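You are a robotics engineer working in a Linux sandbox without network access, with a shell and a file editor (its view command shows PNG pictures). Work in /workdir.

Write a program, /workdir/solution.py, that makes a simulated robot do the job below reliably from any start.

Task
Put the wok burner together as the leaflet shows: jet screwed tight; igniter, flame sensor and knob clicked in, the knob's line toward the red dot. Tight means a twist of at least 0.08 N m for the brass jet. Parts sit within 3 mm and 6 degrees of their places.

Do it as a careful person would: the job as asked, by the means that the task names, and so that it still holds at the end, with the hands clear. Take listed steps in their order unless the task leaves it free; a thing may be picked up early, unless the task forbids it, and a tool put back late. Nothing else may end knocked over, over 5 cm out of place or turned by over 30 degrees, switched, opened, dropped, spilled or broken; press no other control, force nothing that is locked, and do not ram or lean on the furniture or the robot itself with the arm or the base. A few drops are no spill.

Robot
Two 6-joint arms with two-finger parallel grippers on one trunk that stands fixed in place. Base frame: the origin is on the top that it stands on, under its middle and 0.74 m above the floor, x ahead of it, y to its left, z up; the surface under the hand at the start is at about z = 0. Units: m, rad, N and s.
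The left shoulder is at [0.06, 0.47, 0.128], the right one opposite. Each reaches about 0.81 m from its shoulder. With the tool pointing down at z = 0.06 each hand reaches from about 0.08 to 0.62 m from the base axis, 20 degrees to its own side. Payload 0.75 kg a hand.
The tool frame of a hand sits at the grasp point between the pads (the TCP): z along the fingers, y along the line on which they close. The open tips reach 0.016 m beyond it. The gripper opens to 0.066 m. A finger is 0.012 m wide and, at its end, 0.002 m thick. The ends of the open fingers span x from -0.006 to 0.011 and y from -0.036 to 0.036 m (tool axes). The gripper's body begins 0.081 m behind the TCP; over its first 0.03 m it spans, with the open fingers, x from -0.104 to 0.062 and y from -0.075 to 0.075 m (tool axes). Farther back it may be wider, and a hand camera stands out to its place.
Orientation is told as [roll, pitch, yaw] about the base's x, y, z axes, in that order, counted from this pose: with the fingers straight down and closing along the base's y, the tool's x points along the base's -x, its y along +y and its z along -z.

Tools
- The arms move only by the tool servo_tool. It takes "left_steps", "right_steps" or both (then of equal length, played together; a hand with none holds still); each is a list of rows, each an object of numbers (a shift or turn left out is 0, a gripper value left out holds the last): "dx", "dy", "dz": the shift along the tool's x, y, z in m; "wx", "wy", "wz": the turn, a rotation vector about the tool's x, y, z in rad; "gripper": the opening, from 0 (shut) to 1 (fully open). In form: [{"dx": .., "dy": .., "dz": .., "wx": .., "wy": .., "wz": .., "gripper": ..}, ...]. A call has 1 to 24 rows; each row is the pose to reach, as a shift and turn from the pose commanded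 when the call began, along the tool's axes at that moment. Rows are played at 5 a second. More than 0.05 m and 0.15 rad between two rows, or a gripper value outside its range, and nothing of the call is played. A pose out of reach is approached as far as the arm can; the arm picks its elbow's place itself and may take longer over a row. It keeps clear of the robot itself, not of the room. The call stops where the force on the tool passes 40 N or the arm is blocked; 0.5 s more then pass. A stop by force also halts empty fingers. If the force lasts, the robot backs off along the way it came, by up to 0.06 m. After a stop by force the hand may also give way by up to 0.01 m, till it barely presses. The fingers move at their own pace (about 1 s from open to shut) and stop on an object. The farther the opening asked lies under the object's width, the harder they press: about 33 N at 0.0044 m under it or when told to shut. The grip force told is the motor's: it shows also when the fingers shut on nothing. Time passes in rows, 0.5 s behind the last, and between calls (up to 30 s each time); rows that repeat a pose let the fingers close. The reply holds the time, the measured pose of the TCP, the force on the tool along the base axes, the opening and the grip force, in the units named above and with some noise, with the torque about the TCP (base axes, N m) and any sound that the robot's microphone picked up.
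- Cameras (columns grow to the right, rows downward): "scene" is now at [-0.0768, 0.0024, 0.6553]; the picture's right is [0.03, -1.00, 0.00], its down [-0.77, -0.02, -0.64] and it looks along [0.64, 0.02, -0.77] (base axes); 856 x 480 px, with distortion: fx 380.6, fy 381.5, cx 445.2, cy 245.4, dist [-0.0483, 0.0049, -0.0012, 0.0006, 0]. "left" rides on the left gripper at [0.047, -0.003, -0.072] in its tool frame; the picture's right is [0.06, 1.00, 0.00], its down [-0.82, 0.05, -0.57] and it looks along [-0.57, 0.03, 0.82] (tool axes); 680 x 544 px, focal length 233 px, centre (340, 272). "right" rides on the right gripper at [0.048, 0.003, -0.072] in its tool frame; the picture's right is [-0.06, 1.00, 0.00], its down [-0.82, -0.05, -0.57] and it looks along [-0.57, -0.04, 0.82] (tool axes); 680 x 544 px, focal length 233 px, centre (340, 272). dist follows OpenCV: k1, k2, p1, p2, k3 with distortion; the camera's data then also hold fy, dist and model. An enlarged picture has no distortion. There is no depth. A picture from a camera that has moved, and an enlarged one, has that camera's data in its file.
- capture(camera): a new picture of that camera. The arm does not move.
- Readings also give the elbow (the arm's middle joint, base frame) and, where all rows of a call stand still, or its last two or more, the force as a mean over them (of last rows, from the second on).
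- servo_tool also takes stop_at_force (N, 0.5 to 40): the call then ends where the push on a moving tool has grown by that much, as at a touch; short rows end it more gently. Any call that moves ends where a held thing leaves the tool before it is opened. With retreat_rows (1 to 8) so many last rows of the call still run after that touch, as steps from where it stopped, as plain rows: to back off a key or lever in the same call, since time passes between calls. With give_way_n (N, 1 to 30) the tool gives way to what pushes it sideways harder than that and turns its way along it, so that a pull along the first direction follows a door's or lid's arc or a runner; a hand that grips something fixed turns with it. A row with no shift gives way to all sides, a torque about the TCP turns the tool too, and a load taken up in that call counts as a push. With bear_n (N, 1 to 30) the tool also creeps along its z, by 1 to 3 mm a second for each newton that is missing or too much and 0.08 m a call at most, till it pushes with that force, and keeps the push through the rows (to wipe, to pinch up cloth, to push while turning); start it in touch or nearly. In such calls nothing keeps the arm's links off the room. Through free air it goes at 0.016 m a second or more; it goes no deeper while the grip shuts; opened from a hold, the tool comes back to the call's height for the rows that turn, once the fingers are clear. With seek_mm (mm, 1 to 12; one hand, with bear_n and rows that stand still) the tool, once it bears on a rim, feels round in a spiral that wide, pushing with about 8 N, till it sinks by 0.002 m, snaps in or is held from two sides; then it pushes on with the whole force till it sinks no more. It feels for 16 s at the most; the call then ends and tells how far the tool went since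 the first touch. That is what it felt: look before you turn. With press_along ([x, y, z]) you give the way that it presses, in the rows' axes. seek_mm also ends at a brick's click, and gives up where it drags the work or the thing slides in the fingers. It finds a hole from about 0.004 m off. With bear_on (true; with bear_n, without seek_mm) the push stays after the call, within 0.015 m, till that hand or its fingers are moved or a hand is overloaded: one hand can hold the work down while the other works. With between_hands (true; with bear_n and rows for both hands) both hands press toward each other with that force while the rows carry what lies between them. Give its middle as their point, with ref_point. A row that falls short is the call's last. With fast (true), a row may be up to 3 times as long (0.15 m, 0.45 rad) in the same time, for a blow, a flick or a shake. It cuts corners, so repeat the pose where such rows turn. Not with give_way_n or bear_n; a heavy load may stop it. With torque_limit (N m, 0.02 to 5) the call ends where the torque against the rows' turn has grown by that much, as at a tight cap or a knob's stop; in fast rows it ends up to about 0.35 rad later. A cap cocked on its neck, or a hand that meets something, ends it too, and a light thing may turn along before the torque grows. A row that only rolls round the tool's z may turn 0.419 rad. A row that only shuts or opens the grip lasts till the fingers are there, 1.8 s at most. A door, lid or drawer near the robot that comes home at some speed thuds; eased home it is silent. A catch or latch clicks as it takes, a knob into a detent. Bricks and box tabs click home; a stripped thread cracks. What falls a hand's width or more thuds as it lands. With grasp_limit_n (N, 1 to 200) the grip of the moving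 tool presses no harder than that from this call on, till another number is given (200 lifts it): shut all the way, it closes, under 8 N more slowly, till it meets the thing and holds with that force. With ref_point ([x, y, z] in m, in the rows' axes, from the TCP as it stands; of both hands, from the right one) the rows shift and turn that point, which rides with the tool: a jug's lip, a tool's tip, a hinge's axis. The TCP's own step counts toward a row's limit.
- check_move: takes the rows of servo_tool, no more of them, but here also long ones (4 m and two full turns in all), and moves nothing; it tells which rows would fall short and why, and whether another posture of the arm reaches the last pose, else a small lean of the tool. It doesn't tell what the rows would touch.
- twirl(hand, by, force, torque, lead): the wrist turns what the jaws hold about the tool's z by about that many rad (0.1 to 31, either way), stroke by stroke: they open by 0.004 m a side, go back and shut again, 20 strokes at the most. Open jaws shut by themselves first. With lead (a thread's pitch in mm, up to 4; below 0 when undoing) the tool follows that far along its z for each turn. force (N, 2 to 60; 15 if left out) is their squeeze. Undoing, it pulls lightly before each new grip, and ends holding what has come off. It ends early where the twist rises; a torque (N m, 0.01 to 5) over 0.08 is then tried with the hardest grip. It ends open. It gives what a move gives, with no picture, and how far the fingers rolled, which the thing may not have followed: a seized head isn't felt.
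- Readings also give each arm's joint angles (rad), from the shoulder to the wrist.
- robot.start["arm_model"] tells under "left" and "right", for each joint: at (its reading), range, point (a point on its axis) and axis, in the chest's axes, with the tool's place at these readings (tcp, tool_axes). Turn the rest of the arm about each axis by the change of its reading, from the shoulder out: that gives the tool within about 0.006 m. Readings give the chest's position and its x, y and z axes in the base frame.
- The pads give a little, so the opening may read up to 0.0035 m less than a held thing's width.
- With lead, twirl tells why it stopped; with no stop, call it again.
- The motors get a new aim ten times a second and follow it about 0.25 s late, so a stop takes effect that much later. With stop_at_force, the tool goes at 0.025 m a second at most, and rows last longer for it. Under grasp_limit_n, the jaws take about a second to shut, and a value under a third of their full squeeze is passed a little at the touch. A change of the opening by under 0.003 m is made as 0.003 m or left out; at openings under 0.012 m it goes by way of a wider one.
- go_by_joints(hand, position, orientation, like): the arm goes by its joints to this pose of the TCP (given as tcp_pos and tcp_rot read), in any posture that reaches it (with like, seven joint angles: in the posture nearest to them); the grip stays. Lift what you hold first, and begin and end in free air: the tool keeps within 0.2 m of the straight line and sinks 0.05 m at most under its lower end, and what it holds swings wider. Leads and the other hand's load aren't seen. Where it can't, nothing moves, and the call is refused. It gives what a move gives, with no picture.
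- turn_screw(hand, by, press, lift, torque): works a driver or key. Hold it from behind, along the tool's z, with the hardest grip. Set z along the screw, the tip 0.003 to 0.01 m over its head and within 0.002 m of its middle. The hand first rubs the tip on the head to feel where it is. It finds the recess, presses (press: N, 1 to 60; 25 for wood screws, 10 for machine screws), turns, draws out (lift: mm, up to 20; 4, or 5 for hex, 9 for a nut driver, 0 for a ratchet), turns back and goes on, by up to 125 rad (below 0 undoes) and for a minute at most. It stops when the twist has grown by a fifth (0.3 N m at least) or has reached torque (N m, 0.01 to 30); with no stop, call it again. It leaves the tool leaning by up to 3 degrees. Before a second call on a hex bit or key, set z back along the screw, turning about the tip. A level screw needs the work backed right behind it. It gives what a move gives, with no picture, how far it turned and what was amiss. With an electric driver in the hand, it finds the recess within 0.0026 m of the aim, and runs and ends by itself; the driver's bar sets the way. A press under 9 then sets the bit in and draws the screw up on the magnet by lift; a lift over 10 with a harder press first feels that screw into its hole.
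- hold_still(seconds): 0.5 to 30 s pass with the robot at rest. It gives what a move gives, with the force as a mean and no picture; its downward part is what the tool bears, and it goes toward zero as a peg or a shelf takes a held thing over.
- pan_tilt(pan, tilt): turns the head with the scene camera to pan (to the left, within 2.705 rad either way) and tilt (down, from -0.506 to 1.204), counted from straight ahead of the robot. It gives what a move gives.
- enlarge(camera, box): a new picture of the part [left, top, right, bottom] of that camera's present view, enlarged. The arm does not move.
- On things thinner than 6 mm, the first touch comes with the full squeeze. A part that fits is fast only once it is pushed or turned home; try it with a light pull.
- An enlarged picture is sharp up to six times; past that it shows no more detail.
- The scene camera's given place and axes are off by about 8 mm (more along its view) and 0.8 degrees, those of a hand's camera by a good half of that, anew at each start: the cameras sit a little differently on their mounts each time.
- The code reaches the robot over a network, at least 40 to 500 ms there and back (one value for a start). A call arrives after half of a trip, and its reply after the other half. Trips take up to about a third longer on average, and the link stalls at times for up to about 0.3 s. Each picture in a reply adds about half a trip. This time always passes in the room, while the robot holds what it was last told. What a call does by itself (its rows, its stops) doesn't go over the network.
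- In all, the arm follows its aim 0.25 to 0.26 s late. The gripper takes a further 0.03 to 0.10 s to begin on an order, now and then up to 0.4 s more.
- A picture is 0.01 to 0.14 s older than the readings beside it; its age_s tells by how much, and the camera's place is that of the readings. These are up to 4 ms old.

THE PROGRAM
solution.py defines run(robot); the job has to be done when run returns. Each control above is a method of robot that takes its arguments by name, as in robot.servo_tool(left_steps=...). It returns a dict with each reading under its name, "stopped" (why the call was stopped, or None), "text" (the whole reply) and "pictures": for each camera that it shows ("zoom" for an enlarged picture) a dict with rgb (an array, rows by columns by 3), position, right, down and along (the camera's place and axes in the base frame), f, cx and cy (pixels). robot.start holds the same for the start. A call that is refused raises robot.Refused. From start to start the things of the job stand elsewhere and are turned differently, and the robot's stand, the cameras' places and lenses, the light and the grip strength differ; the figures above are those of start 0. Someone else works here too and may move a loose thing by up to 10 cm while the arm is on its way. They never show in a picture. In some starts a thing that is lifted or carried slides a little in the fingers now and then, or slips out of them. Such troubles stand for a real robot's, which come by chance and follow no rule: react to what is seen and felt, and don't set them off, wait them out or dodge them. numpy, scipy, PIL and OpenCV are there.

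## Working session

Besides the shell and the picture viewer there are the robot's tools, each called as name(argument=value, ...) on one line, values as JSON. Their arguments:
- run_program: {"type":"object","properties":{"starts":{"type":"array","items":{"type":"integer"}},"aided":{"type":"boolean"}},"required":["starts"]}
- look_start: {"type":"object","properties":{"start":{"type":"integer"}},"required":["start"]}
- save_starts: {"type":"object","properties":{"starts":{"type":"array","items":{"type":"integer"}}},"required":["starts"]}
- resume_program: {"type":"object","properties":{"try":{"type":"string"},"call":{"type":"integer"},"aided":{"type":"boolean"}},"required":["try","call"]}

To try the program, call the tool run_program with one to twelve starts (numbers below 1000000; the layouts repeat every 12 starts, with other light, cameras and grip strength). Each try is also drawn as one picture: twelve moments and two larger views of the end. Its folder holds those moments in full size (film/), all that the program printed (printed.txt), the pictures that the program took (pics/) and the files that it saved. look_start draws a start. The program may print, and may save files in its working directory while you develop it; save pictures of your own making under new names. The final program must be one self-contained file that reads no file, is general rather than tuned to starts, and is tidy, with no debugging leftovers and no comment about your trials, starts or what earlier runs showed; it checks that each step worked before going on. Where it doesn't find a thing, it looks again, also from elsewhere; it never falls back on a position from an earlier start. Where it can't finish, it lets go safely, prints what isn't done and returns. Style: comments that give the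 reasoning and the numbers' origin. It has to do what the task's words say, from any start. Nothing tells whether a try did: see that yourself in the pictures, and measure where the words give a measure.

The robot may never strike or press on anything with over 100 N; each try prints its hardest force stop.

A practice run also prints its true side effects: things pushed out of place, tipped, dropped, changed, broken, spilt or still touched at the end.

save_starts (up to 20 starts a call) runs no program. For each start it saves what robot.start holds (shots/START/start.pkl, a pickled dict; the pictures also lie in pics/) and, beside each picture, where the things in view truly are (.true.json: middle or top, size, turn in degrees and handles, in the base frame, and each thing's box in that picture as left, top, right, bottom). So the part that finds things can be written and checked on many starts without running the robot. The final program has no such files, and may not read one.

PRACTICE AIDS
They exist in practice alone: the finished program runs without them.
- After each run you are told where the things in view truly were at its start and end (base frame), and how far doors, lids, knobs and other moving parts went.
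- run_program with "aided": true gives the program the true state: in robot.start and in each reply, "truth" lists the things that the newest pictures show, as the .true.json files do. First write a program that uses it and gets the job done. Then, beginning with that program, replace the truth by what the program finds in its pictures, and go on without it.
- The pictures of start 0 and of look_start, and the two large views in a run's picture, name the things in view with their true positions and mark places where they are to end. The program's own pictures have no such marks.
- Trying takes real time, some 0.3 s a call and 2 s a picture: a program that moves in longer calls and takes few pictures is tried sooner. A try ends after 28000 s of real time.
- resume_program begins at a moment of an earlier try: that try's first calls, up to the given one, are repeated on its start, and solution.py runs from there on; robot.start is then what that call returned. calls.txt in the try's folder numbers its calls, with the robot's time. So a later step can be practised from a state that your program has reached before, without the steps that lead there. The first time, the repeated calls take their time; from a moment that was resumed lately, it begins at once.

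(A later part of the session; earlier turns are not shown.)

```bash
cd /workdir && cat src/f_plan.py src/g_see.py
```

```text
# ----------------------------------------------------------------------------- planning

ROOMS = {12 * MM: 0, 7 * MM: 0.5, 4 * MM: 1.3}      # how much wider than a part the fingers open: cost
BACK = 45 * MM      # from this far back along its fingers the hand looks, comes and leaves
ABOVE = 15 * MM     # a part is lifted this far clear before it travels
HANDLING = 1.5      # what one more taking or setting down costs, against awkward postures

# G: the hand in the part's frame. gaps: the fingers' opening before and after a carry.
Grip = collections.namedtuple("Grip", "G width cost gaps", defaults=[None])
Leg = collections.namedtuple("Leg", "arm grip start goal")


@functools.lru_cache(None)
def grips(part):
    """All ways to hold a part, with the hand tipped about its closing line in steps."""
    found, body = [], part.at(np.eye(4))
    for rank, (middle, width, ways, bites) in enumerate(part.holds):
        for way, tilt, bite in itertools.product(ways, np.arange(-180, 180, 7.5), bites):
            R = tool_axes(way * DEG, tilt * DEG)
            G = pose((middle + bite * R[:, 2]) * MM, R)
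            if body.distance(carry(G, hand_cloud(round(width))), MM).min() > -1.5 * MM:
                found.append(Grip(G, width * MM, 0.5 * rank + 0.2 * (bites[0] - bite)))
    return found


def alike(part, T):
    """The poses in which the part looks the same as in T."""
    if not part.folds:
        if part.reversible and T[2, 2] < -0.5:
            T = part.about(carry(T, part.middle), T[:3, :3] @ DOWN)
        # Begin with a level closing line, which is the only good one for a lying part.
        T = T @ pose(rotation=turn(Z * bearing(T[2, :3])))
    angles = np.linspace(0, 2 * np.pi, part.folds or 24, False)
    return np.array([T @ pose(rotation=turn(angle * Z)) for angle in angles])


class Planner:
    """Chooses hands, grips, stopovers and ways through the air."""

    def __init__(self, bench, arms, eye):
        self.bench, self.arms, self.eye = bench, arms, eye

    def awkwardness(self, arm, hands, width):
        """A quick cost of many hand poses: infinite out of reach or with a corner in a top."""
        cost = np.full(hands.shape[:-2], np.inf)
        likely = (hands[..., 2, 2] < -0.2) & (abs(hands[..., 2, 1]) < 0.6)
        H = hands[likely]
        if len(H):
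            q = arm.joints_for(H)
            value = (arm.chain.discomfort(q) + np.arccos(-H[:, 2, 2].clip(-1)) ** 2
                     + np.nan_to_num(0.1 * abs(q[:, 3]) + 0.05 * abs(q[:, 5])))
            some = np.flatnonzero(np.isfinite(value))
            solids = finger_pair(FINGER_PAD, round(width / MM)) + PALM
            corners = np.vstack([solid.corners for solid in solids])
            points = corners @ H[some, :3, :3].transpose(0, 2, 1) + H[some, None, :3, 3]
            room = self.bench.tops.distance(points.reshape(-1, 3), MM)
            value[some[(room.reshape(points.shape[:2]) < -0.3 * MM).any(1)]] = np.inf
            cost[likely] = value
        return cost

    def crowding(self, arm, part, T, grip):
        """The cost of how near the open hand comes to other things, at the part, backed off
        and lifted, and the best opening. The wish for room grows from the fingertips back,
        as the hand may be turned a few degrees from where it is thought to be."""
        H, best = T @ grip.G, (np.inf, None)
        poses = [H, H @ pose(-BACK * Z), shifted(H, (self.bench.rim(part, T) + ABOVE) * Z)]
        for room, cost in ROOMS.items():
            if cost >= best[0]:
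                break
            gap = min(grip.width + room, OPEN)
            cloud, tight = hand_cloud(round(gap / MM)), []
            points = np.vstack([carry(hand, cloud) for hand in poses])
            for bodies, least in (([self.bench.tops], 1.5 * MM), (self.bench.obstacles(part), 4 * MM)):
                wish = np.tile(least + np.minimum(-0.12 * cloud[:, 2], 12 * MM), len(poses))
                tight.append(((distances(bodies, points, 18 * MM) + 0.6 * MM) / wish).min())
            if min(tight) > 0.15:
                best = min(best, (cost + 5 * ((1 - np.array(tight)).clip(0) ** 2).sum(), gap))
        if best[1] is None or not arm.reaches(poses):
            return np.inf, None
        hidden = Body(fingers(grip.width) + PALM, H).cut(T[:3, 3], unit([self.eye - T[:3, 3]]))
        return best[0] + 0.7 * np.isfinite(hidden[0]), best[1]

    def stopovers(self, part):
        """Free places to set the part down for a new grip, each with its cost. Near the
        steel top's edge the hand can come in flat, which turning a part over needs."""
        bench = self.bench
        if part.name == "pan support":
            return [(place, 0.0) for place in bench.free(part, SLOTS, RACKS)]
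        spots = [(x, side * y, z) for side in (1, -1) for x, y, z in (
            (-60, 25, 0), (-122, 45, 0), (-122, 98, 0), (-32, 100, 0), (32, 100, 0),
            (-110, 200, BOARD), (-20, 215, BOARD), (-245, 40, TABLE), (-245, 130, TABLE))]
        lying = leaning([np.pi / 2], 31 * DEG) if np.pi / 2 in part.rests else []
        found = []
        for spot, R in itertools.product(spots, [np.eye(3)] * (0 in part.rests) + lying):
            rise = -((part.skin - part.middle) @ R[2]).min()
            body = bench.stands if spot[2] else bench.fittings
            local = part.about(np.array(spot) * MM + rise * Z, R)
            T = body.T @ local
            if distances(bench.obstacles(part), carry(T, part.skin)).min() > 8 * MM and (
                    bench.level_around(part, carry(T, part.middle))):
                # A part with a mark can be left in several turns; a lying one may roll.
                turns = np.linspace(0, 2 * np.pi / part.folds, 6, False) if (
                    part.folds and R[2, 2] > 0.5) else [0]
                found += [(Place(body, local @ pose(rotation=turn(a * Z))), 0.3 * (1 - R[2, 2]))
                          for a in turns]
        return found

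    def leg(self, part, seat, shunned):
        """The first carry on the cheapest way to the seat. Places and grips make a graph; its
        edges get their slow cost, the crowding, only once a cheapest way runs over them."""
        choices = grips(part)
        G, own = np.array([g.G for g in choices]), np.array([g.cost for g in choices])

        def table(placings, extra):
            hands = placings[:, None] @ G
            return extra + HANDLING + np.hstack(
                [self.awkwardness(arm, hands, choices[0].width) + own / 2 for arm in self.arms])

        def cheapest():
            best = np.inf, None
            for tried in itertools.count():
                least = np.array([t.min(0) for t in tables])
                nodes, ways = np.nonzero(np.isfinite(least))
                graph = sparse.csr_matrix((least[nodes, ways], (nodes, len(tables) + ways)),
                                          (sum(least.shape),) * 2)
                hope, onward = sparse.csgraph.dijkstra(graph, False, 1, True)
                if best[0] <= hope[0] + 0.004 * tried:     # ever less choosy as the search drags on
                    return best
                node, steps = 0, []
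                while node != 1:
                    way, after = onward[node] - len(tables), onward[onward[node]]
                    steps += [(end, tables[end][:, way].argmin(), way) for end in (node, after)]
                    node = after
                for node, k, way in set(steps) - set(gaps):
                    arm, grip = self.arms[way // len(G)], choices[way % len(G)]
                    cost, gaps[node, k, way] = self.crowding(arm, part, places[node][k], grip)
                    tables[node][k, way] += cost
                total = sum(tables[node][k, way] for node, k, way in steps)
                if total < best[0]:
                    best = total, steps

        places = [alike(part, T) for T in (part.T, shifted(seat.T, part.fall * Z))]
        bodies, gaps = [None, seat.body], {}
        tables = [table(placings, 0.0) for placings in places]
        for H in shunned:
            # A grip that has failed makes its neighbours (within about 25 degrees) dearer.
            agreement = ((places[0][:, None] @ G)[..., :3, :3] * H[:3, :3]).sum((2, 3))
            tables[0] += np.tile(1.0 * (agreement > 2.8), 2)
        total, steps = cheapest()
        if total > tables[0].min() + tables[1].min() + 2 * HANDLING:
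            for stopover, extra in self.stopovers(part):
                places.append(alike(part, stopover.T))
                bodies.append(stopover.body)
                tables.append(table(places[-1], extra))
            total, steps = cheapest()
        if steps is None:
            raise Trouble(f"no hand can bring the {part.name} to its place")
        self.debug = total, len(gaps), [(n, self.arms[w // len(G)].name, places[n][k], choices[w % len(G)], tables[n][k, w]) for n, k, w in steps]
        (_, first, way), (node, second, _) = steps[:2]
        goal = Place(bodies[node], inverse(bodies[node].T) @ places[node][second])
        grip = choices[way % len(G)]._replace(gaps=[gaps[step] for step in steps[:2]])
        return Leg(self.arms[way // len(G)], grip, places[0][first], goal)

    def lookout(self, points, part):
        """An arm and a pose of its hand from which its camera sees most of these points,
        with a wide berth to all that is known."""
        best, middle = (np.inf, None, None), points.mean(0)
        bodies, cloud = [self.bench.tops, *self.bench.obstacles()], hand_cloud(round(OPEN / MM))[::3]
        for arm, yaw, lean, back in itertools.product(
                self.arms, range(-135, 180, 45), (0, 20, 40), (0.07, 0.1, 0.14)):
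            H = pose(middle, tool_axes(yaw * DEG, lean * DEG)) @ pose(-back * Z)
            cost = self.awkwardness(arm, H[None], OPEN)[0] + 10 * back + length(
                middle - arm.chain.shoulder)
            if cost < best[0] and distances(bodies, carry(H, cloud)).min() > 20 * MM:
                rays = unit((H @ arm.eye)[:3, 3] - points)
                cost += 8 * np.isfinite(first_cut(self.bench.solids(part), points + MM * Z, rays)).mean()
                best = (cost, arm, H) if cost < best[0] else best
        if best[1] is None:
            raise Trouble(f"no hand can look at {middle.round(3)}")
        return best[1:]

    def route(self, arm, T, gap, least=-0.5):
        """Joint angles on a free way to pose T, no higher than need be, in case the load
        should slip out. least: the share of the wished room that may be lacking, below zero."""
        cloud = hand_cloud(round(gap / MM))[::2]
        if arm.part:
            cloud = np.vstack([cloud, carry(inverse(arm.grip.G), sample(arm.part.skin, 150))])
        bodies = [self.bench.tops, *self.bench.obstacles(arm.part)]
        berth = ABOVE if arm.part else 2 * ABOVE

        def ease(corners, arriving=True):
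            path = [corners[0], *arm.swing(corners, 0.4)]
            points = np.vstack([carry(arm.pose_at(q), cloud) for q in path])
            room = distances(bodies, points, berth).reshape(len(path), -1).min(1)
            way = 0.05 * np.cumsum([0] + [length(b - a) for a, b in zip(path, path[1:])])
            # Near its ends the way can have no more room than they have.
            wish = np.minimum(room[0] + way, room[-1] + way[-1] - way if arriving else berth)
            wish = wish.clip(None, berth)
            return min(((room - wish + 2 * MM) / wish.clip(4 * MM)).min(), 0)

        def raised(H, aside, height):
            return arm.solve(shifted(H, aside + max(height - H[2, 3], 0) * Z), 0.7)

        def way_up(H, aside, height):
            return [raised(H, aside, H[2, 3]), raised(H, aside, height)]

        def best(options, merit):
            """The first option that lacks nothing, or else the one that lacks least."""
            found = -np.inf, options[0]
            for option in options:
                with contextlib.suppress(Trouble):
                    found = max(found, (merit(option), option), key=lambda entry: entry[0])
                if found[0] == 0:
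                    break
            return found

        def corners(rise, pull):
            out, back = (way_up(H, aside, low + rise) for (H, _), aside in zip(ends, asides))
            middle = arm.pose_at((out[1] + back[1]) / 2)
            inward = heading(bearing(arm.chain.shoulder - middle[:3, 3]))
            return [arm.q, *out, raised(middle, pull * inward, low + rise), *back[::-1], ends[1][1]]

        ends = [(arm.pose, arm.q), (T, arm.solve(T))]
        low = min(arm.pose[2, 3], T[2, 3])
        # From under something that overhangs, the hand first moves aside.
        steps = [0 * Z] + [r * MM * heading(k * 45 * DEG) for r in (20, 40, 65) for k in range(8)]
        asides = [best(steps, lambda aside: ease([q, *way_up(H, aside, H[2, 3] + 0.08)], False))[1]
                  for H, q in ends]
        shapes = sorted(itertools.product(np.arange(0, 0.2, 0.02), (0, 0.05, 0.1, 0.17)), key=sum)
        lack, shape = best(shapes, lambda shape: ease(corners(*shape)))
        if lack < least:
            raise Trouble(f"the {arm.name} hand has no free way to {T[:3, 3].round(3)}")
        return arm.swing(corners(*shape))


# ----------------------------------------------------------------------------- looking

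def matched(part, T, model):
    """Of the poses in which the part looks the same as in T, the one nearest to the model."""
    if part.folds:
        return max(alike(part, T), key=lambda other: (other * model)[:3, :3].sum())
    axis = -T[:3, 2] if part.reversible and T[:3, 2] @ model[:3, 2] < 0 else T[:3, 2]
    return part.about(carry(T, part.middle), turn_onto(model[:3, 2], axis) @ model[:3, :3])


def misfit(part, T, goal):
    """How far a part's middle is from where it would be at the goal, and by what angle."""
    twist = twist_of(matched(part, T, goal) @ inverse(goal), carry(goal, part.middle))
    return length(twist[:3]), length(twist[3:])


class Eyes:
    """All that is done with the three cameras."""

    def __init__(self, robot, arms):
        self.robot, self.arms, self.lens = robot, arms, Lens(robot, "scene")
        self.head, self.bench = None, None
        self.refuted = collections.defaultdict(list)    # where a close look found no such part

    def head_view(self, points):
        return View(self.lens.shoot(self.head, points), self.head)

    def limbs(self):
        return [limb for arm in self.arms for limb in arm.limbs()]

    def overview(self):
        """Six enlarged pictures that cover the arms' reach. The burner as first seen in them,
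        set level, defines the frame, and so tells the head's pose in it."""
        if self.bench is None:
            self.robot.pan_tilt(pan=0.0, tilt=0.95)
            self.head = camera_pose(self.lens.shoot(None))
        views = [self.head_view(list(itertools.product(xs, ys, (0, 0.04))))
                 for xs in ((0.08, 0.34), (0.3, 0.68))
                 for ys in ((-0.6, -0.16), (-0.2, 0.24), (0.2, 0.64))]
        if self.bench is None:
            seen = self.find_burner(views)
            self.bench = Bench(levelled(seen, seen[2, 3]), [arm.foot for arm in self.arms])
            self.head = self.bench.burner @ inverse(seen) @ self.head
            for view in views:
                view.T = self.head
        elif not self.track_burner(views):
            self.bench.move_burner(self.find_burner(views))
            self.track_burner(views)
        return views

    def find_burner(self, views):
        """Fits the burner's fittings around each round red patch, in any turn."""
        dots = []
        for view in views:
            red = likeness(tones(view.level(0)), *COLOURS["red"])
            blobs = cv2.GaussianBlur(red, (0, 0), 3) - 2 * cv2.GaussianBlur(red, (0, 0), 12)
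            v, u = np.nonzero((blobs == ndimage.maximum_filter(blobs, 25)) & (blobs > 0.02))
            for merit, ray in zip(blobs[v, u], view.rays(np.c_[u, v])):
                # The robot stands on the table, so the steel top is about that much above zero.
                dots.append((merit, view.eye + ray * (-TABLE * MM - view.eye[2]) / ray[2]))
        dots = [dot for _, dot in sorted(dots, key=lambda entry: -entry[0])[:4]]
        for yaw, dot in itertools.product(sorted(range(-180, 180, 12), key=abs), dots):
            T = pose(dot, turn(yaw * DEG * Z)) @ place(-DOT_X, 0, 0)
            unsure = spread((3 * MM, 3 * MM, 15 * MM), 0, axes=turn_onto(Z, unit(dot - views[0].eye)))
            near = [view for view in views if view.shows(around(T[:3, 3], 0.07)).any()]
            fit = Fit(near, [Body(FITTINGS, T)], [], dot, unsure + spread(0, DEG, 5 * DEG), 3 * MM)
            T = fit.M @ T
            fit = Fit(near, [Body(FITTINGS, T)], [], dot, spread(12 * MM, DEG), MM, search=False)
            if fit.support > SURE:
                return fit.M @ T
        raise Trouble("the burner is not to be seen")

    def survey(self, parts, views, closer):
        """Checks that these parts lie where they did, and seeks those that don't. Clear
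        sightings are settled first, big parts before small ones, so that a faint one cannot
        take another part's place. Without a clear one, the last known place is the best guess."""
        bench, hiders = self.bench, self.limbs()
        before = {part: part.T for part in sorted(parts, key=lambda part: -part.radius)
                  if part.T is None or not self.lies_at(views, part, part.T, hiders)}
        for part in before:
            part.T = None
        for part in before:
            if part.name == "pan support":
                part.T = next((place.T for place in bench.free(part, SLOTS, RACKS[::-1])
                               if self.lies_at(views, part, place.T, hiders, unseen=False)), None)
            part.sure = part.T is not None
        chart = Chart(views, bench.tops) if before else None
        for least in (CLEAR, 0):
            for part in before:
                if part.T is None:
                    seen = next((seen for seen in bench.search(chart, part, hiders, closer)
                                 if seen.merit > CLEAR or not self.is_refuted(part, seen.T)), None)
                    if seen and seen.merit > least:
                        part.T, part.sure = seen.T, seen.merit > CLEAR
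            for part, T in before.items():
                part.T = T if part.T is None else part.T

    def refute(self, part):
        if part.T is not None:
            self.refuted[part].append(part.centre)
        part.T, part.sure = None, False

    def is_refuted(self, part, T):
        return any(length(carry(T, part.middle) - spot) < 15 * MM for spot in self.refuted[part])

    def lies_at(self, views, part, T, hiders, unseen=True):
        """Whether the views show the part in that pose; unseen where they can't tell."""
        centre, blockers = carry(T, part.middle), self.bench.solids(part) + hiders
        views = [view for view in views if view.shows(centre)]
        fit = Fit(views, [part.at(T)], blockers, centre, spread(3 * MM, 3 * DEG))
        if fit.count < 25:
            return unseen
        return credible(fit.support, paint_match(views, part.at(fit.M @ T), blockers))

    def find_fingers(self, arm, views):
        """The camera sits some mm off its given place; the open fingers in its pictures
        tell where."""
        views = [copy.copy(view) for view in views]
        for grain, search in ((2.5 * MM, True), (0.7 * MM, False)):
            for view in views:
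                view.T = arm.eye
            ends, roots = (Body(finger_pair(sections, OPEN / MM), np.eye(4), MM)
                           for sections in (FINGER_END, FINGER_ROOT))
            fit = Fit(views, [ends], [roots], arm.eye[:3, 3], spread(5 * MM, 0.5 * DEG), grain, search)
            if fit.support < SURE:
                raise Trouble(f"the {arm.name} camera does not show its fingers")
            arm.eye = inverse(fit.M) @ arm.eye

    def fit_landmarks(self, views, pivot, doubt):
        """Fits the burner's fittings together with the parts that are seated on it."""
        bench = self.bench
        marks = [bench.fittings] + [part for part in bench.parts if part.seat is not None]
        blockers = self.limbs() + [thing for thing in bench.things() if thing not in marks]
        grain = float(np.clip(length(doubt[:3]) / 2, MM, 4 * MM))
        return Fit(views, marks, blockers, pivot, doubt, grain)

    def track_burner(self, views):
        """Follows the burner, which creeps by a mm or two under the work; tells if it could."""
        burner = self.bench.burner
        fit = self.fit_landmarks(views, burner[:3, 3],
                                 spread((1.5 * MM, 1.5 * MM, 0.01 * MM), 0.002 * DEG, 0.5 * DEG))
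        seen = fit.support > 0.45 and fit.count > 60
        if seen:
            self.bench.move_burner(fit.M @ burner)
        return seen

    def find_hand(self, arm, views):
        """Corrects the arm's model by the landmarks as its camera sees them."""
        here = arm.pose
        fit = self.fit_landmarks(views, here[:3, 3], arm.doubt())
        if fit.support < 0.4:
            return False
        arm.seen_at(inverse(fit.M) @ here, fit.cover)
        for view in views:
            view.T = arm.pose @ arm.eye
        return True

    def inspect(self, arm, part, shift):
        """A close look at a lying part, which is thought to be within about shift of part.T."""
        bench = self.bench
        view = arm.view(around(part.centre, part.radius + 3 * shift + 4 * MM))
        blockers = bench.solids(part) + [arm.fingers()]
        tilt, starts = max(shift / part.radius, 2 * DEG), [part.T]
        if part.rests.max() > 0 and not part.reversible and not part.folds:
            starts.append(part.about(part.centre, part.T[:3, :3] @ DOWN))
        seen = max((Sighting([view], part, T, blockers, shift, tilt) for T in starts),
                   key=lambda sighting: sighting.rank)
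        if seen.support < SURE:
            other = bench.recognise(view, part, part.centre, blockers)
            seen = other if other and other.rank > seen.rank + 0.03 else seen
        if not credible(seen.support, seen.paint):
            self.refute(part)
            raise Trouble(f"the {part.name} is not where it was seen")
        # Where it seems to hover or be sunk, either the arm is lower or higher than thought,
        # or the distance is off, which rests on a size known to about 0.1 mm.
        held = inverse(arm.pose) @ matched(part, seen.T, part.T)
        T = bench.grounded(part, seen.T, view.eye)
        if T is not None and abs(T[2, 3] - seen.T[2, 3]) < 12 * MM:
            vague = 0.1 * MM * length(part.centre - view.eye) / part.skin[:, 0].max() + 0.3 * MM
            arm.seen_at(shifted(arm.pose, (T - seen.T)[2, 3] * Z),
                        np.diag([1, 1, vague / 3, 1, 1, 1]) ** 2)
            T = bench.grounded(part, arm.pose @ held, (arm.pose @ arm.eye)[:3, 3])
        part.T, part.sure = arm.pose @ held, True
        if T is not None and length((T - part.T)[:3, 3]) < 6 * MM:
            part.T = T

    def side_views(self, point):
        """The burner around a point, from the parked hands, which look at it from the sides."""
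        views = []
        for arm in self.arms:
            if arm.parked:
                view = arm.view(around(0.7 * point + 0.3 * self.bench.burner[:3, 3], 0.1))
                fit = self.fit_landmarks([view], point, spread(6 * MM, 0.7 * DEG))
                view.T = inverse(fit.M) @ view.T
                views += [view] * (fit.support > 0.45 and fit.count > 100)
        return views

    def measure(self, arm, part, shift, tilt):
        """Finds the hand over the burner, and then a held or placed part with all three
        cameras: each view gives the distance that the others lack."""
        held = arm.part is part
        if held:
            part.T = arm.pose @ inverse(arm.grip.G)
        wide, close = arm.view(), arm.view(around(part.centre, part.radius + 15 * MM))
        views = [close, self.head_view(around(part.centre, part.radius + 25 * MM))]
        if not any([self.track_burner(views[1:]), self.find_hand(arm, [wide, close])]):
            self.overview()
            raise Trouble("the burner is not where it was seen")
        if held:
            part.T = arm.pose @ inverse(arm.grip.G)
        views += self.side_views(part.centre)
        blockers = self.bench.solids(part) + self.limbs()
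        seen = Sighting(views, part, part.T, blockers, shift, tilt)
        if seen.support < SURE:
            wider = Sighting(views, part, part.T, blockers, 3 * shift, 3 * tilt)
            seen = wider if wider.support > seen.support + 0.05 else seen
        part.sure = seen.support > FAINT
        if not part.sure:
            raise Trouble(f"the {part.name} is not to be seen at the {arm.name} hand")
        part.T = seen.T
        if held:
            arm.grip = arm.grip._replace(G=inverse(part.T) @ arm.pose)
```

```bash
cd /workdir && cat src/h_work.py src/z_run.py; cat tools/hooks.py tools/sol_dev.py
```

```text
# ----------------------------------------------------------------------------- the job

STROKE = 2.6        # the wrist turns this far to both sides of its middle, rad
TIGHT = 0.08        # N m, from the task


class Job:
    def __init__(self, robot):
        self.robot, self.arms = robot, [Arm(robot, name) for name in ("left", "right")]
        self.eyes, self.bench, self.planner = Eyes(robot, self.arms), None, None

    # -- getting about

    @staticmethod
    def parking(arm):
        """High before its own shoulder, an arm is clear of the work and of the head's view,
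        and its camera faces the middle of the table."""
        return pose(arm.chain.shoulder + (0.23, -arm.side * 0.07, 0.21),
                    tool_axes(-arm.side * 75 * DEG, 36 * DEG))

    def park(self, arm):
        if not arm.parked:
            # It has to get away, however tight the way. Open fingers free the camera's view.
            arm.follow(self.planner.route(arm, self.parking(arm), arm.gap, -99), OPEN, -3)
            arm.parked = True

    def travel(self, arm, T, gap=None):
        """One arm works at a time, so they cannot meet."""
        for other in self.arms:
            if other is not arm:
                self.park(other)
        arm.parked = False
        arm.follow(self.planner.route(arm, T, gap or arm.gap), gap)

    def prepare(self):
        for arm in self.arms:
            arm.jump(arm.solve(self.parking(arm)))
            arm.parked = True
        self.look_around()
        self.planner = Planner(self.bench, self.arms, self.eyes.head[:3, 3])
        for arm in self.arms:
            self.calibrate(arm)

    def calibrate(self, arm):
        """Looks at the burner from postures that differ in every joint, the first ones high
        enough for an arm that is some 30 mm from where it reads."""
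        found = 0
        for k, (spot, yaw, lean) in enumerate((
                ((-0.03, 0.06, 0.13), -45, 23), ((-0.04, 0.24, 0.13), -75, 54),
                ((-0.2, 0.14, 0.08), -20, 25), ((-0.09, 0.08, 0.07), 20, 0),
                ((-0.09, 0.08, 0.07), -80, 0))):
            H = pose(self.bench.burner[:3, 3] + np.multiply(spot, (1, arm.side, 1)),
                     tool_axes(arm.side * yaw * DEG, lean * DEG))
            self.travel(arm, H)
            arm.step(arm.q + (-1) ** k * 2 * RUN_UP * [1, 1, -1, 1, 1, 1])      # shows the friction
            view = arm.view()
            if k == 0:
                self.eyes.find_fingers(arm, [view, arm.lens.frame])
                view.T = arm.pose @ arm.eye
            found += self.eyes.find_hand(arm, [view])
        if found < 3:
            raise Trouble(f"the {arm.name} camera does not show the burner")

    def look_around(self):
        """Someone may have moved things since the last look."""
        for arm in self.arms:
            self.park(arm)
        views = self.eyes.overview()
        self.bench = self.eyes.bench
        self.eyes.survey([part for part in self.bench.parts if part.seat is None], views,
                         self.eyes.head_view)

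    def peer_at(self, points, part):
        arm, H = self.planner.lookout(points, part)
        self.travel(arm, H, OPEN)
        return arm

    def seek(self, part):
        """Looks with the head, then with the hands behind what hides things from it. A guess
        gets a close look from a safe height before a hand goes near it."""
        table = [(x, side * y, BOARD) for x, y in ((150, 330), (0, 60), (-170, 250), (0, 480))
                 for side in (-1, 1)]
        if part.T is not None and not part.sure:
            part.T = shifted(part.T, -self.bench.drop(part, part.T) * Z)
        for spot in [None] * 4 + table + [None] * 2:
            try:
                if spot is None:
                    self.look_around()
                else:
                    middle = carry(self.bench.burner, np.array(spot) * MM + 0.08 * Z)
                    arm = self.peer_at(around(middle, MM), part)
                    self.eyes.survey([part], [arm.view()], arm.view)
                if part.T is not None and not part.sure:
                    arm = self.peer_at(carry(part.T, sample(part.skin, 30)), part)
                    self.eyes.inspect(arm, part, 4 * MM)
                    if self.bench.on_burner(part.centre):
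                        self.eyes.measure(arm, part, MM, 2 * DEG)
                if part.T is not None:
                    return
            except Trouble as trouble:
                print(f"{trouble}; looking on")
                self.eyes.refute(part)
                self.recover()
        raise Lost(f"the {part.name} is nowhere to be seen")

    # -- handling a part

    def take(self, part, seat, shunned):
        """Picks the part up, and tells where it is to go next."""
        for _ in range(3):
            leg = self.planner.leg(part, seat, shunned)
            arm, G, part.T = leg.arm, leg.grip.G, leg.start
            shunned.append(part.T @ G)
            self.travel(arm, part.T @ G @ pose(-BACK * Z), leg.grip.gaps[0])
            self.eyes.inspect(arm, part, 3.5 * MM)
            shift, angle = misfit(part, part.T, leg.start)
            if shift < 8 * MM and angle < 8 * DEG:
                break
            shunned.pop()
        else:
            raise Trouble(f"the {part.name} seems to lie differently at each look")
        arm.move(part.T @ G @ pose(-18 * MM * Z))
        before = part.T
        self.eyes.inspect(arm, part, 1.2 * MM)
        shift, angle = misfit(part, part.T, before)
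        if shift > 6 * MM or angle > 12 * DEG:
            raise Trouble(f"the {part.name} lies differently from close by")
        H = part.T @ G
        arm.move(H)
        within = np.array([1, 1, 0]) * (0.6 * MM + (arm.gap - leg.grip.width) / 8) + 1.2 * MM * Z
        if length((arm.pose - H)[:3, 3] / within) > 1:
            arm.approach(H, -12 * MM * H[:3, 2], within, 2)
        arm.jaws(0)
        if not -5 * MM < arm.gap - leg.grip.width < 2.5 * MM:
            raise Trouble(f"the fingers shut to {arm.gap / MM:.0f} mm on the {part.name}")
        # Shutting centres the part between the fingers; the other ways it stays as it lay.
        G = inverse(part.T) @ arm.pose
        G[:3, 3] -= G[:3, 1] * (G[:3, 1] @ (G - leg.grip.G)[:3, 3])
        arm.part, arm.grip = part, leg.grip._replace(G=G)
        return leg

    def bring(self, part, seat, shunned):
        """Carries the part one leg of its way. If it won't go there, it is put back."""
        leg = self.take(part, seat, shunned)
        arm, origin, lift = leg.arm, leg.arm.pose, (self.bench.rim(part, part.T) + ABOVE) * Z
        arm.feel(shifted(origin, lift), 8 * MM)
        for _ in range(3):
            try:
                self.put(part, leg)
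                shunned.pop()
                return
            except Trouble as trouble:
                if arm.part is None:
                    raise
                print(f"{trouble}; trying again")
        self.travel(arm, shifted(origin, lift))
        arm.approach(shifted(origin, lift - 12 * MM * Z), 5 * MM * Z, (MM, MM, 2 * MM))
        arm.feel(origin)
        self.let_go(arm, leg.grip.gaps[0])

    @staticmethod
    def hand_over(leg, height):
        """The hand's pose that has the part, as it sits in the fingers now, above its goal."""
        arm, goal = leg.arm, leg.goal.T
        if not arm.part.folds:
            R = (goal @ leg.grip.G @ inverse(arm.grip.G))[:3, :3]
            goal = pose(goal[:3, 3], turn_onto(R[:, 2], goal[:3, 2]) @ R)
        return shifted(goal @ arm.grip.G, height * Z)

    def put(self, part, leg):
        arm = leg.arm
        rim = self.bench.rim(part, leg.goal.T)
        self.travel(arm, self.hand_over(leg, rim + ABOVE))
        self.eyes.measure(arm, part, 1.5 * MM, 3 * DEG)
        arm.clicked = False
        if rim:
            self.insert(part, leg)
        else:
            arm.move(self.hand_over(leg, 4 * MM))
            arm.feel(self.hand_over(leg, -0.5 * MM))
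        self.let_go(arm, leg.grip.gaps[1])
        part.fast = arm.clicked and part.fastening == "click"
        self.eyes.measure(arm, part, MM, 2 * DEG)

    @staticmethod
    def is_in(part, seat, slack):
        """Whether the part is in its seat, or at most slack above it. The bounds are two
        thirds of the task's 3 mm and 6 degrees; the rest is for the cameras' error."""
        proud = np.clip((part.T - seat.T)[2, 3], 0, slack)
        shift, angle = misfit(part, part.T, shifted(seat.T, proud * Z))
        return shift < 2 * MM and angle < 4 * DEG

    def check(self, arm, part, seat):
        self.eyes.measure(arm, part, MM, 2 * DEG)
        if not self.is_in(part, seat, 0):
            raise Trouble(f"the {part.name} does not sit right")

    def insert(self, part, leg):
        """Lines the part up just over its seat and lowers it. The lead-ins forgive about
        1 mm; after a miss, the aim goes round the seen place in steps of that size."""
        arm = leg.arm
        for attempt in range(5):
            aside = heading(2.4 * attempt) * max(attempt - 1, 0) ** 0.5 * 0.8 * MM
            for _ in range(3):
                arm.approach(shifted(self.hand_over(leg, part.depth + 3 * MM), aside), 5 * MM * Z,
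                             (0.5 * MM, 0.5 * MM, 2 * MM))
                self.eyes.measure(arm, part, 0.7 * MM, 1.5 * DEG)
                if length((part.T - leg.goal.T)[:2, 3] - aside[:2]) < 0.8 * MM and (
                        misfit(part, part.T, leg.goal.T)[1] < 2 * DEG):
                    break
            arm.feel(shifted(self.hand_over(leg, -3 * MM), aside), 3 * MM)
            proud = (arm.pose @ inverse(arm.grip.G) - leg.goal.T)[2, 3]
            if proud < max(part.slack, 1.5 * MM):
                return
            arm.feel(self.hand_over(leg, part.depth + 7 * MM), 4 * MM)
            self.eyes.measure(arm, part, MM, 3 * DEG)
        raise Trouble(f"the {part.name} does not go in")

    def let_go(self, arm, gap):
        arm.part_with()
        arm.jaws(gap)
        self.back_off(arm, -BACK * arm.pose[:3, 2])

    @staticmethod
    def back_off(arm, way):
        for share in (1, 0.6, 0.3):
            goal = shifted(arm.pose, share * way)
            if arm.reaches([goal]):
                arm.move(goal)
                return

    # -- fastening

    def stand_over(self, part, seat, height, gap):
        """Brings the nearer arm over a part, the fingertips at that height over the seat and
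        the fingers as nearly straight down as its reach allows. Gives the arm, and the pose
        with the tips at the seat."""
        def hand(lean):
            return pose(seat.T[:3, 3], tool_axes(bearing(seat.T[:3, 3] - arm.chain.shoulder), lean))

        arm = min(self.arms, key=lambda arm: length(seat.T[:3, 3] - arm.chain.shoulder))
        lean = next((lean for lean in np.arange(30) * DEG
                     if arm.reaches([shifted(hand(lean), (height + 8 * MM) * Z)])), 0)
        self.travel(arm, shifted(hand(lean), height * Z), gap)
        self.eyes.measure(arm, part, MM, 2 * DEG)
        return arm, hand(lean)

    def screw(self, part, seat):
        """Turns the jet in with the wrist alone. A full grip slips on it at 0.12 to 0.25 N m,
        which is over the twist that is asked for and spares the thread."""
        arm, H = self.stand_over(part, seat, 28 * MM, 30 * MM)
        H = H @ pose(-carry(inverse(arm.pose), arm.roll_axis()))
        arm.approach(shifted(H, 6 * MM * Z), 5 * MM * Z, (0.6 * MM, 0.6 * MM, MM))
        start = arm.rolled(arm.q, -STROKE)
        for _ in range(10):
            arm.step(start)
            arm.jaws(0, 30)
            # The reading scatters by 0.03 N m. A stop soon after a fresh grip is no chance.
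            tight = arm.roll(STROKE, TIGHT + 0.03) and abs(arm.q - start)[5] < 1.2
            arm.jaws(30 * MM)
            if tight:
                break
        arm.step(arm.rolled(start, 0))
        self.back_off(arm, 30 * MM * Z)
        self.check(arm, part, seat)
        if not tight or (part.T - seat.T)[2, 3] > 0.8 * MM:
            raise Trouble(f"the {part.name} is not tight")

    def press(self, part, seat):
        """Presses with the fingertips, as the part would slide in a grip. They stand on the
        knob's top, or on a pin's shoulder to both sides of its electrode."""
        top = part.coat[:, 2].max()
        arm, H = self.stand_over(part, seat, top + 25 * MM, 5.5 * MM)
        arm.approach(shifted(H, (top + 16 * MM) * Z), 5 * MM * Z, (0.6 * MM, 0.6 * MM, 2 * MM))
        arm.clicked, hard = False, False
        arm.feel(shifted(H, (top + MM) * Z))
        try:
            for force in range(6, 40, 4):
                if not arm.clicked:
                    arm.push(-force * Z)
        except Stopped:
            hard = force > 20       # at the robot's limit of 40 N, friction included
        arm.push(0 * Z)
        self.back_off(arm, 30 * MM * Z)
        self.check(arm, part, seat)
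        # Without a click it has to be down already: a loose pin stands 1.2 mm proud.
        if not (arm.clicked or (hard and (part.T - seat.T)[2, 3] < 0.6 * MM)):
            raise Trouble(f"the {part.name} does not click")

    def recover(self):
        """Frees the hands. What is still held is lowered onto whatever lies under it."""
        for arm in self.arms:
            if arm.part:
                drop = self.bench.drop(arm.part, arm.pose @ inverse(arm.grip.G))
                with contextlib.suppress(Trouble):
                    arm.feel(shifted(arm.pose, -drop * Z), 5 * MM)
            with contextlib.suppress(Trouble):
                if arm.part:
                    self.let_go(arm, arm.grip.gaps[1])
                elif not arm.parked:
                    arm.jaws(arm.gap + 5 * MM)
                    self.back_off(arm, -20 * MM * arm.pose[:3, 2])

    def install(self, part):
        seat, shunned = self.bench.free(part, part.seats)[0], []
        for attempt in range(12):
            try:
                if attempt == 0 or not part.sure:
                    self.seek(part)
                if not self.is_in(part, seat, part.slack):
                    self.bring(part, seat, shunned)
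                    continue
                if part.fastening and not part.fast:
                    {"thread": self.screw, "click": self.press}[part.fastening](part, seat)
                part.seat, part.fast = seat, True
                return
            except Trouble as trouble:
                print(f"{trouble}; trying again")
                self.recover()
                part.sure = part.sure and self.is_in(part, seat, part.slack)
        raise Lost(f"the {part.name} could not be fitted")

    def work(self):
        self.prepare()
        for part in self.bench.parts:
            self.install(part)
        self.retire()

    def retire(self):
        """Leaves the hands empty and clear of the work."""
        if self.planner:
            self.recover()
            for arm in self.arms:
                with contextlib.suppress(Trouble):
                    self.park(arm)


def run(robot):
    job = Job(robot)
    try:
        job.work()
        print("The wok burner is put together.")
    except (Trouble, Lost) as reason:
        job.retire()
        parts = job.bench.parts if job.bench else kit()
        print(f"Stopped: {reason}. Not done: "
              + ", ".join(part.name for part in parts if part.seat is None))
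# dev only: logs what the job sees and does
import time, traceback
from devlog import Logged
cv2.setNumThreads(1)
class Stop(BaseException): pass
D=type('D',(),{})(); D.out=None; D.job=None; D.rec=None; D.t0=time.time(); D.fits=[]; D.maxtrouble=99; D.troubles=0
def say(*a):
    print('%4d %5.0f'%(D.robot.n,D.robot.t),*a,file=D.out,flush=True)
def truth_of(part):
    ts=[t for t in (D.robot.truth or []) if kind_of(t['name'])==kind_of(part.name)]
    return min(ts,key=lambda t:length(t['centre']-part.centre)) if ts and part.T is not None else None
def vs_truth(part):
    t=truth_of(part)
    if not t or D.base is None: return ''
    e=(part.centre-D.job.eyes.bench.stands.T[:3,3])-(t['centre']-D.base)
    return 'ERR %s tilt %.0f/%d'%((e/MM).round(1),angle_between(part.T[:3,2],Z)/DEG,t['tilt'])
def badly(part):
    t=truth_of(part)
    return t and D.base is not None and length((part.centre-D.job.eyes.bench.stands.T[:3,3])-(t['centre']-D.base))>7*MM or t and abs(angle_between(part.T[:3,2],Z)/DEG-t['tilt'])>12 and not part.reversible
def snapshot(job):
    b=job.eyes.bench
    return dict(burner=b.burner,board=b.stands.T,parts=[(p.T,p.seat and p.seat.local) for p in b.parts],head=job.eyes.head,base=D.base,
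      arms=[dict({k:copy.deepcopy(v) for k,v in a.__dict__.items() if k in('q','gap','tips','aim','ways','mount','eye','parked')},errors=(a.errors.mean.copy(),a.errors.cover.copy()),lag=(a.lag.weights.mean.copy(),a.lag.weights.cover.copy()),part=a.part and b.parts.index(a.part),grip=a.grip and tuple(a.grip)) for a in job.arms])
def restore(job,s):
    e=job.eyes; b=job.bench=e.bench=Bench(s['board'],[a.foot for a in job.arms]); b.move_burner(s['burner']); e.head=s['head']; D.base=s['base']
    for p,(T,seat) in zip(b.parts,s['parts']): p.T,p.seat=T,None if seat is None else Place(b.fittings,seat)
    for a,d in zip(job.arms,s['arms']):
        d=copy.deepcopy(d); d.pop('command',0); a.errors.mean,a.errors.cover=d.pop('errors'); a.lag.weights.mean,a.lag.weights.cover=d.pop('lag')
        k,g=d.pop('part'),d.pop('grip'); a.part=None if k is None else b.parts[k]; a.grip=g and Grip(*g); a.__dict__.update(d)
    job.planner=Planner(b,job.arms,e.head[:3,3])
def hook(cls,name,after,snap=False):
    f=getattr(cls,name)
    def g(self,*a,**k):
        n0=len(D.fits); t0=time.process_time(); D.n0=n=D.robot.n; before=snap and snapshot(D.job); r=None; err=''
        try: r=f(self,*a,**k); return r
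        except Trouble as e: err=' !!'+str(e); raise
        finally:
            try:
                msg=after(self,r,*a)
                if msg is not None: say(name,msg,' '.join('%.2f/%d'%x for x in D.fits[n0:][-6:]),'(%.1fs)'%(time.process_time()-t0),err)
                if snap and D.rec:
                    P=D.job.bench.parts
                    pickle.dump((n,D.robot.n,name,[('arm',x.name) if isinstance(x,Arm) else ('part',P.index(x)) if isinstance(x,Part) else None if isinstance(x,(Leg,list,Place)) else x for x in a],before,snapshot(D.job)),D.rec); D.rec.flush()
            except Exception as e: say(name,'hook failed',repr(e),err)
    setattr(cls,name,g)
_fi=Fit.__init__
def _fit(self,*a,**k): _fi(self,*a,**k); D.fits.append((self.support,self.count))
Fit.__init__=_fit
def rel(T): return (carry(inverse(D.job.eyes.bench.burner),T[:3,3])/MM).round(1)
def legtext(P,leg,part,*a):
    if leg is None: return part.name
    tot,n,st=P.debug; out=''
    for k,(node,h,Tp,g,c) in enumerate(st):
        H=Tp@g.G
        if k%2==0: out+=' | %s th%.0f'%(h[0].upper(),np.arctan2(-g.G[2,0],-g.G[2,2])/DEG)
        out+=' %s[lean%.0f c%.1f]'%('' if node<2 or k%2==0 else rel(Tp).round(),np.sign(-H[2,0])*np.arccos(np.clip(-H[2,2],-1,1))/DEG,c-HANDLING)
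    return '%s n%d tot %.1f room %s%s'%(part.name,n,tot,((np.array(leg.grip.gaps)-leg.grip.width)/MM).round(),out)
_sa=Arm.seen_at
def _seen(self,T,cover):
    p=self.pose; _sa(self,T,cover); say('   seen_at',self.name,tw(twist_between(p,T)).round(1),'left',tw(twist_between(self.pose,T)).round(1))
Arm.seen_at=_seen
def extra(arm):
    t=[l for l in arm.reply['text'].split('\n') if l.strip() and not l.startswith(('t:','left','right','chest','head pan','stops so far'))]
    return 'F%s gap %.1f %s'%(arm.reply[arm.name+'_ft_force'],arm.gap/MM,' '.join(t))
def parttext(e,r,arm,part,*a):
    if part.T is None: return part.name+' none'
    return '%s %s at %s tilt %.1f yaw %.1f %s'%(arm.name,part.name,rel(part.T),angle_between(part.T[:3,2],Z)/DEG,wrap(bearing(part.T[:3,0])-bearing(e.bench.burner[:3,0]))/DEG,vs_truth(part))+(' inhand %s'%tw(twist_between(inverse(D.leg.grip.G),inverse(arm.grip.G))).round(1) if arm.part and D.leg else '')
def _leg(P,leg,*a): D.leg=leg; return legtext(P,leg,*a)
D.leg=None
hook(Planner,'leg',_leg)
hook(Eyes,'find_burner',lambda e,r,*a:str(r[:3,3]))
hook(Eyes,'find_fingers',lambda e,r,arm,*a:str(tw(twist_between(inverse(arm.tips)@arm.mount,arm.eye))))
hook(Eyes,'track_burner',lambda e,r,*a:str(tw(twist_between(e.bench.stands.T,e.bench.burner)).round(1)))
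hook(Eyes,'side_views',lambda e,r,*a:str(len(r)))
def _put(*a):
    if D.robot.n>1700: raise Stop()
    return ''
hook(Job,'put',_put)
hook(Eyes,'find_hand',lambda e,r,*a:str(r))
hook(Eyes,'survey',lambda e,r,*a:'; '.join('%s%s %s'%(p.name,'' if p.sure else '?','NONE' if p.T is None else vs_truth(p)) for p in e.bench.parts if p.seat is None and (p.T is None or badly(p) or not p.sure)))
hook(Eyes,'inspect',parttext,True); hook(Eyes,'measure',parttext,True)
for _n in('move','feel','approach'): hook(Arm,_n,lambda a,r,T,*x:'%s miss %s %s'%(a.name,tw(twist_between(T,a.pose)).round(1),extra(a)))
hook(Arm,'jaws',lambda a,r,*x:extra(a)); hook(Arm,'push',lambda a,r,f:'%.0f %s %s'%(length(f),rel(a.pose),extra(a)) if f.any() else None)
hook(Job,'travel',lambda j,r,a,T,*x:'%s miss %s'%(a.name,tw(twist_between(T,a.pose)).round(1)))
hook(Arm,'roll',lambda a,r,*x:'%s q6 %.2f tq %s gf %s %s %s'%(r,a.q[5],a.reply[a.name+'_torque'],a.reply[a.name+'_gripper_force'],rel(pose(a.roll_axis())),extra(a)))
hook(Job,'take',lambda j,r,p,*x:p.name,True)
hook(Job,'install',lambda j,r,p,*x:'======== %s %s wall %.0f'%(p.name,'DONE' if p.seat is not None else 'FAILED',time.time()-D.t0),True)
_rec=Job.recover
def _recover(self,*a):
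    if sys.exc_info()[0]: D.troubles+=1; say('RECOVER',traceback.format_exc(limit=0).strip())
    if D.troubles>D.maxtrouble: raise Stop()
    _rec(self,*a)
Job.recover=_recover
def records(d):
    out=[]
    with open(d+'/rec.pkl','rb') as f:
        while True:
            try: out.append(pickle.load(f))
            except Exception: return out
def devjob(robot,resume=None):
    D.robot=robot=Logged(robot); D.out=open('out.txt','w'); D.rec=open('rec.pkl','wb'); D.t0=time.time()
    if resume:
        d='/workdir/runs/'+resume[0]; robot.start=dict(load(d)[0][3],pictures={c:pic(d+'/pics/000_%s.png'%c) for c in('scene','left','right')})
    B=[t for t in robot.start.get('truth',[]) if 'base' in t['name']]
    D.base=np.array(B[0]['centre'])+.0125*heading((B[0]['yaw']+90)*DEG)+[0,0,.013] if B else None
    D.job=job=Job(robot)
    if resume: restore(job,[r for r in records(d) if r[0]==resume[1]][-1][4])
    return job
exec(open('/workdir/tools/dev.py').read()); exec(open('/workdir/tools/hooks.py').read())
def run(robot):
    job=devjob(robot); D.maxtrouble=5
    try: job.work()
    except (Stop,Lost) as e: say('END',e)
```

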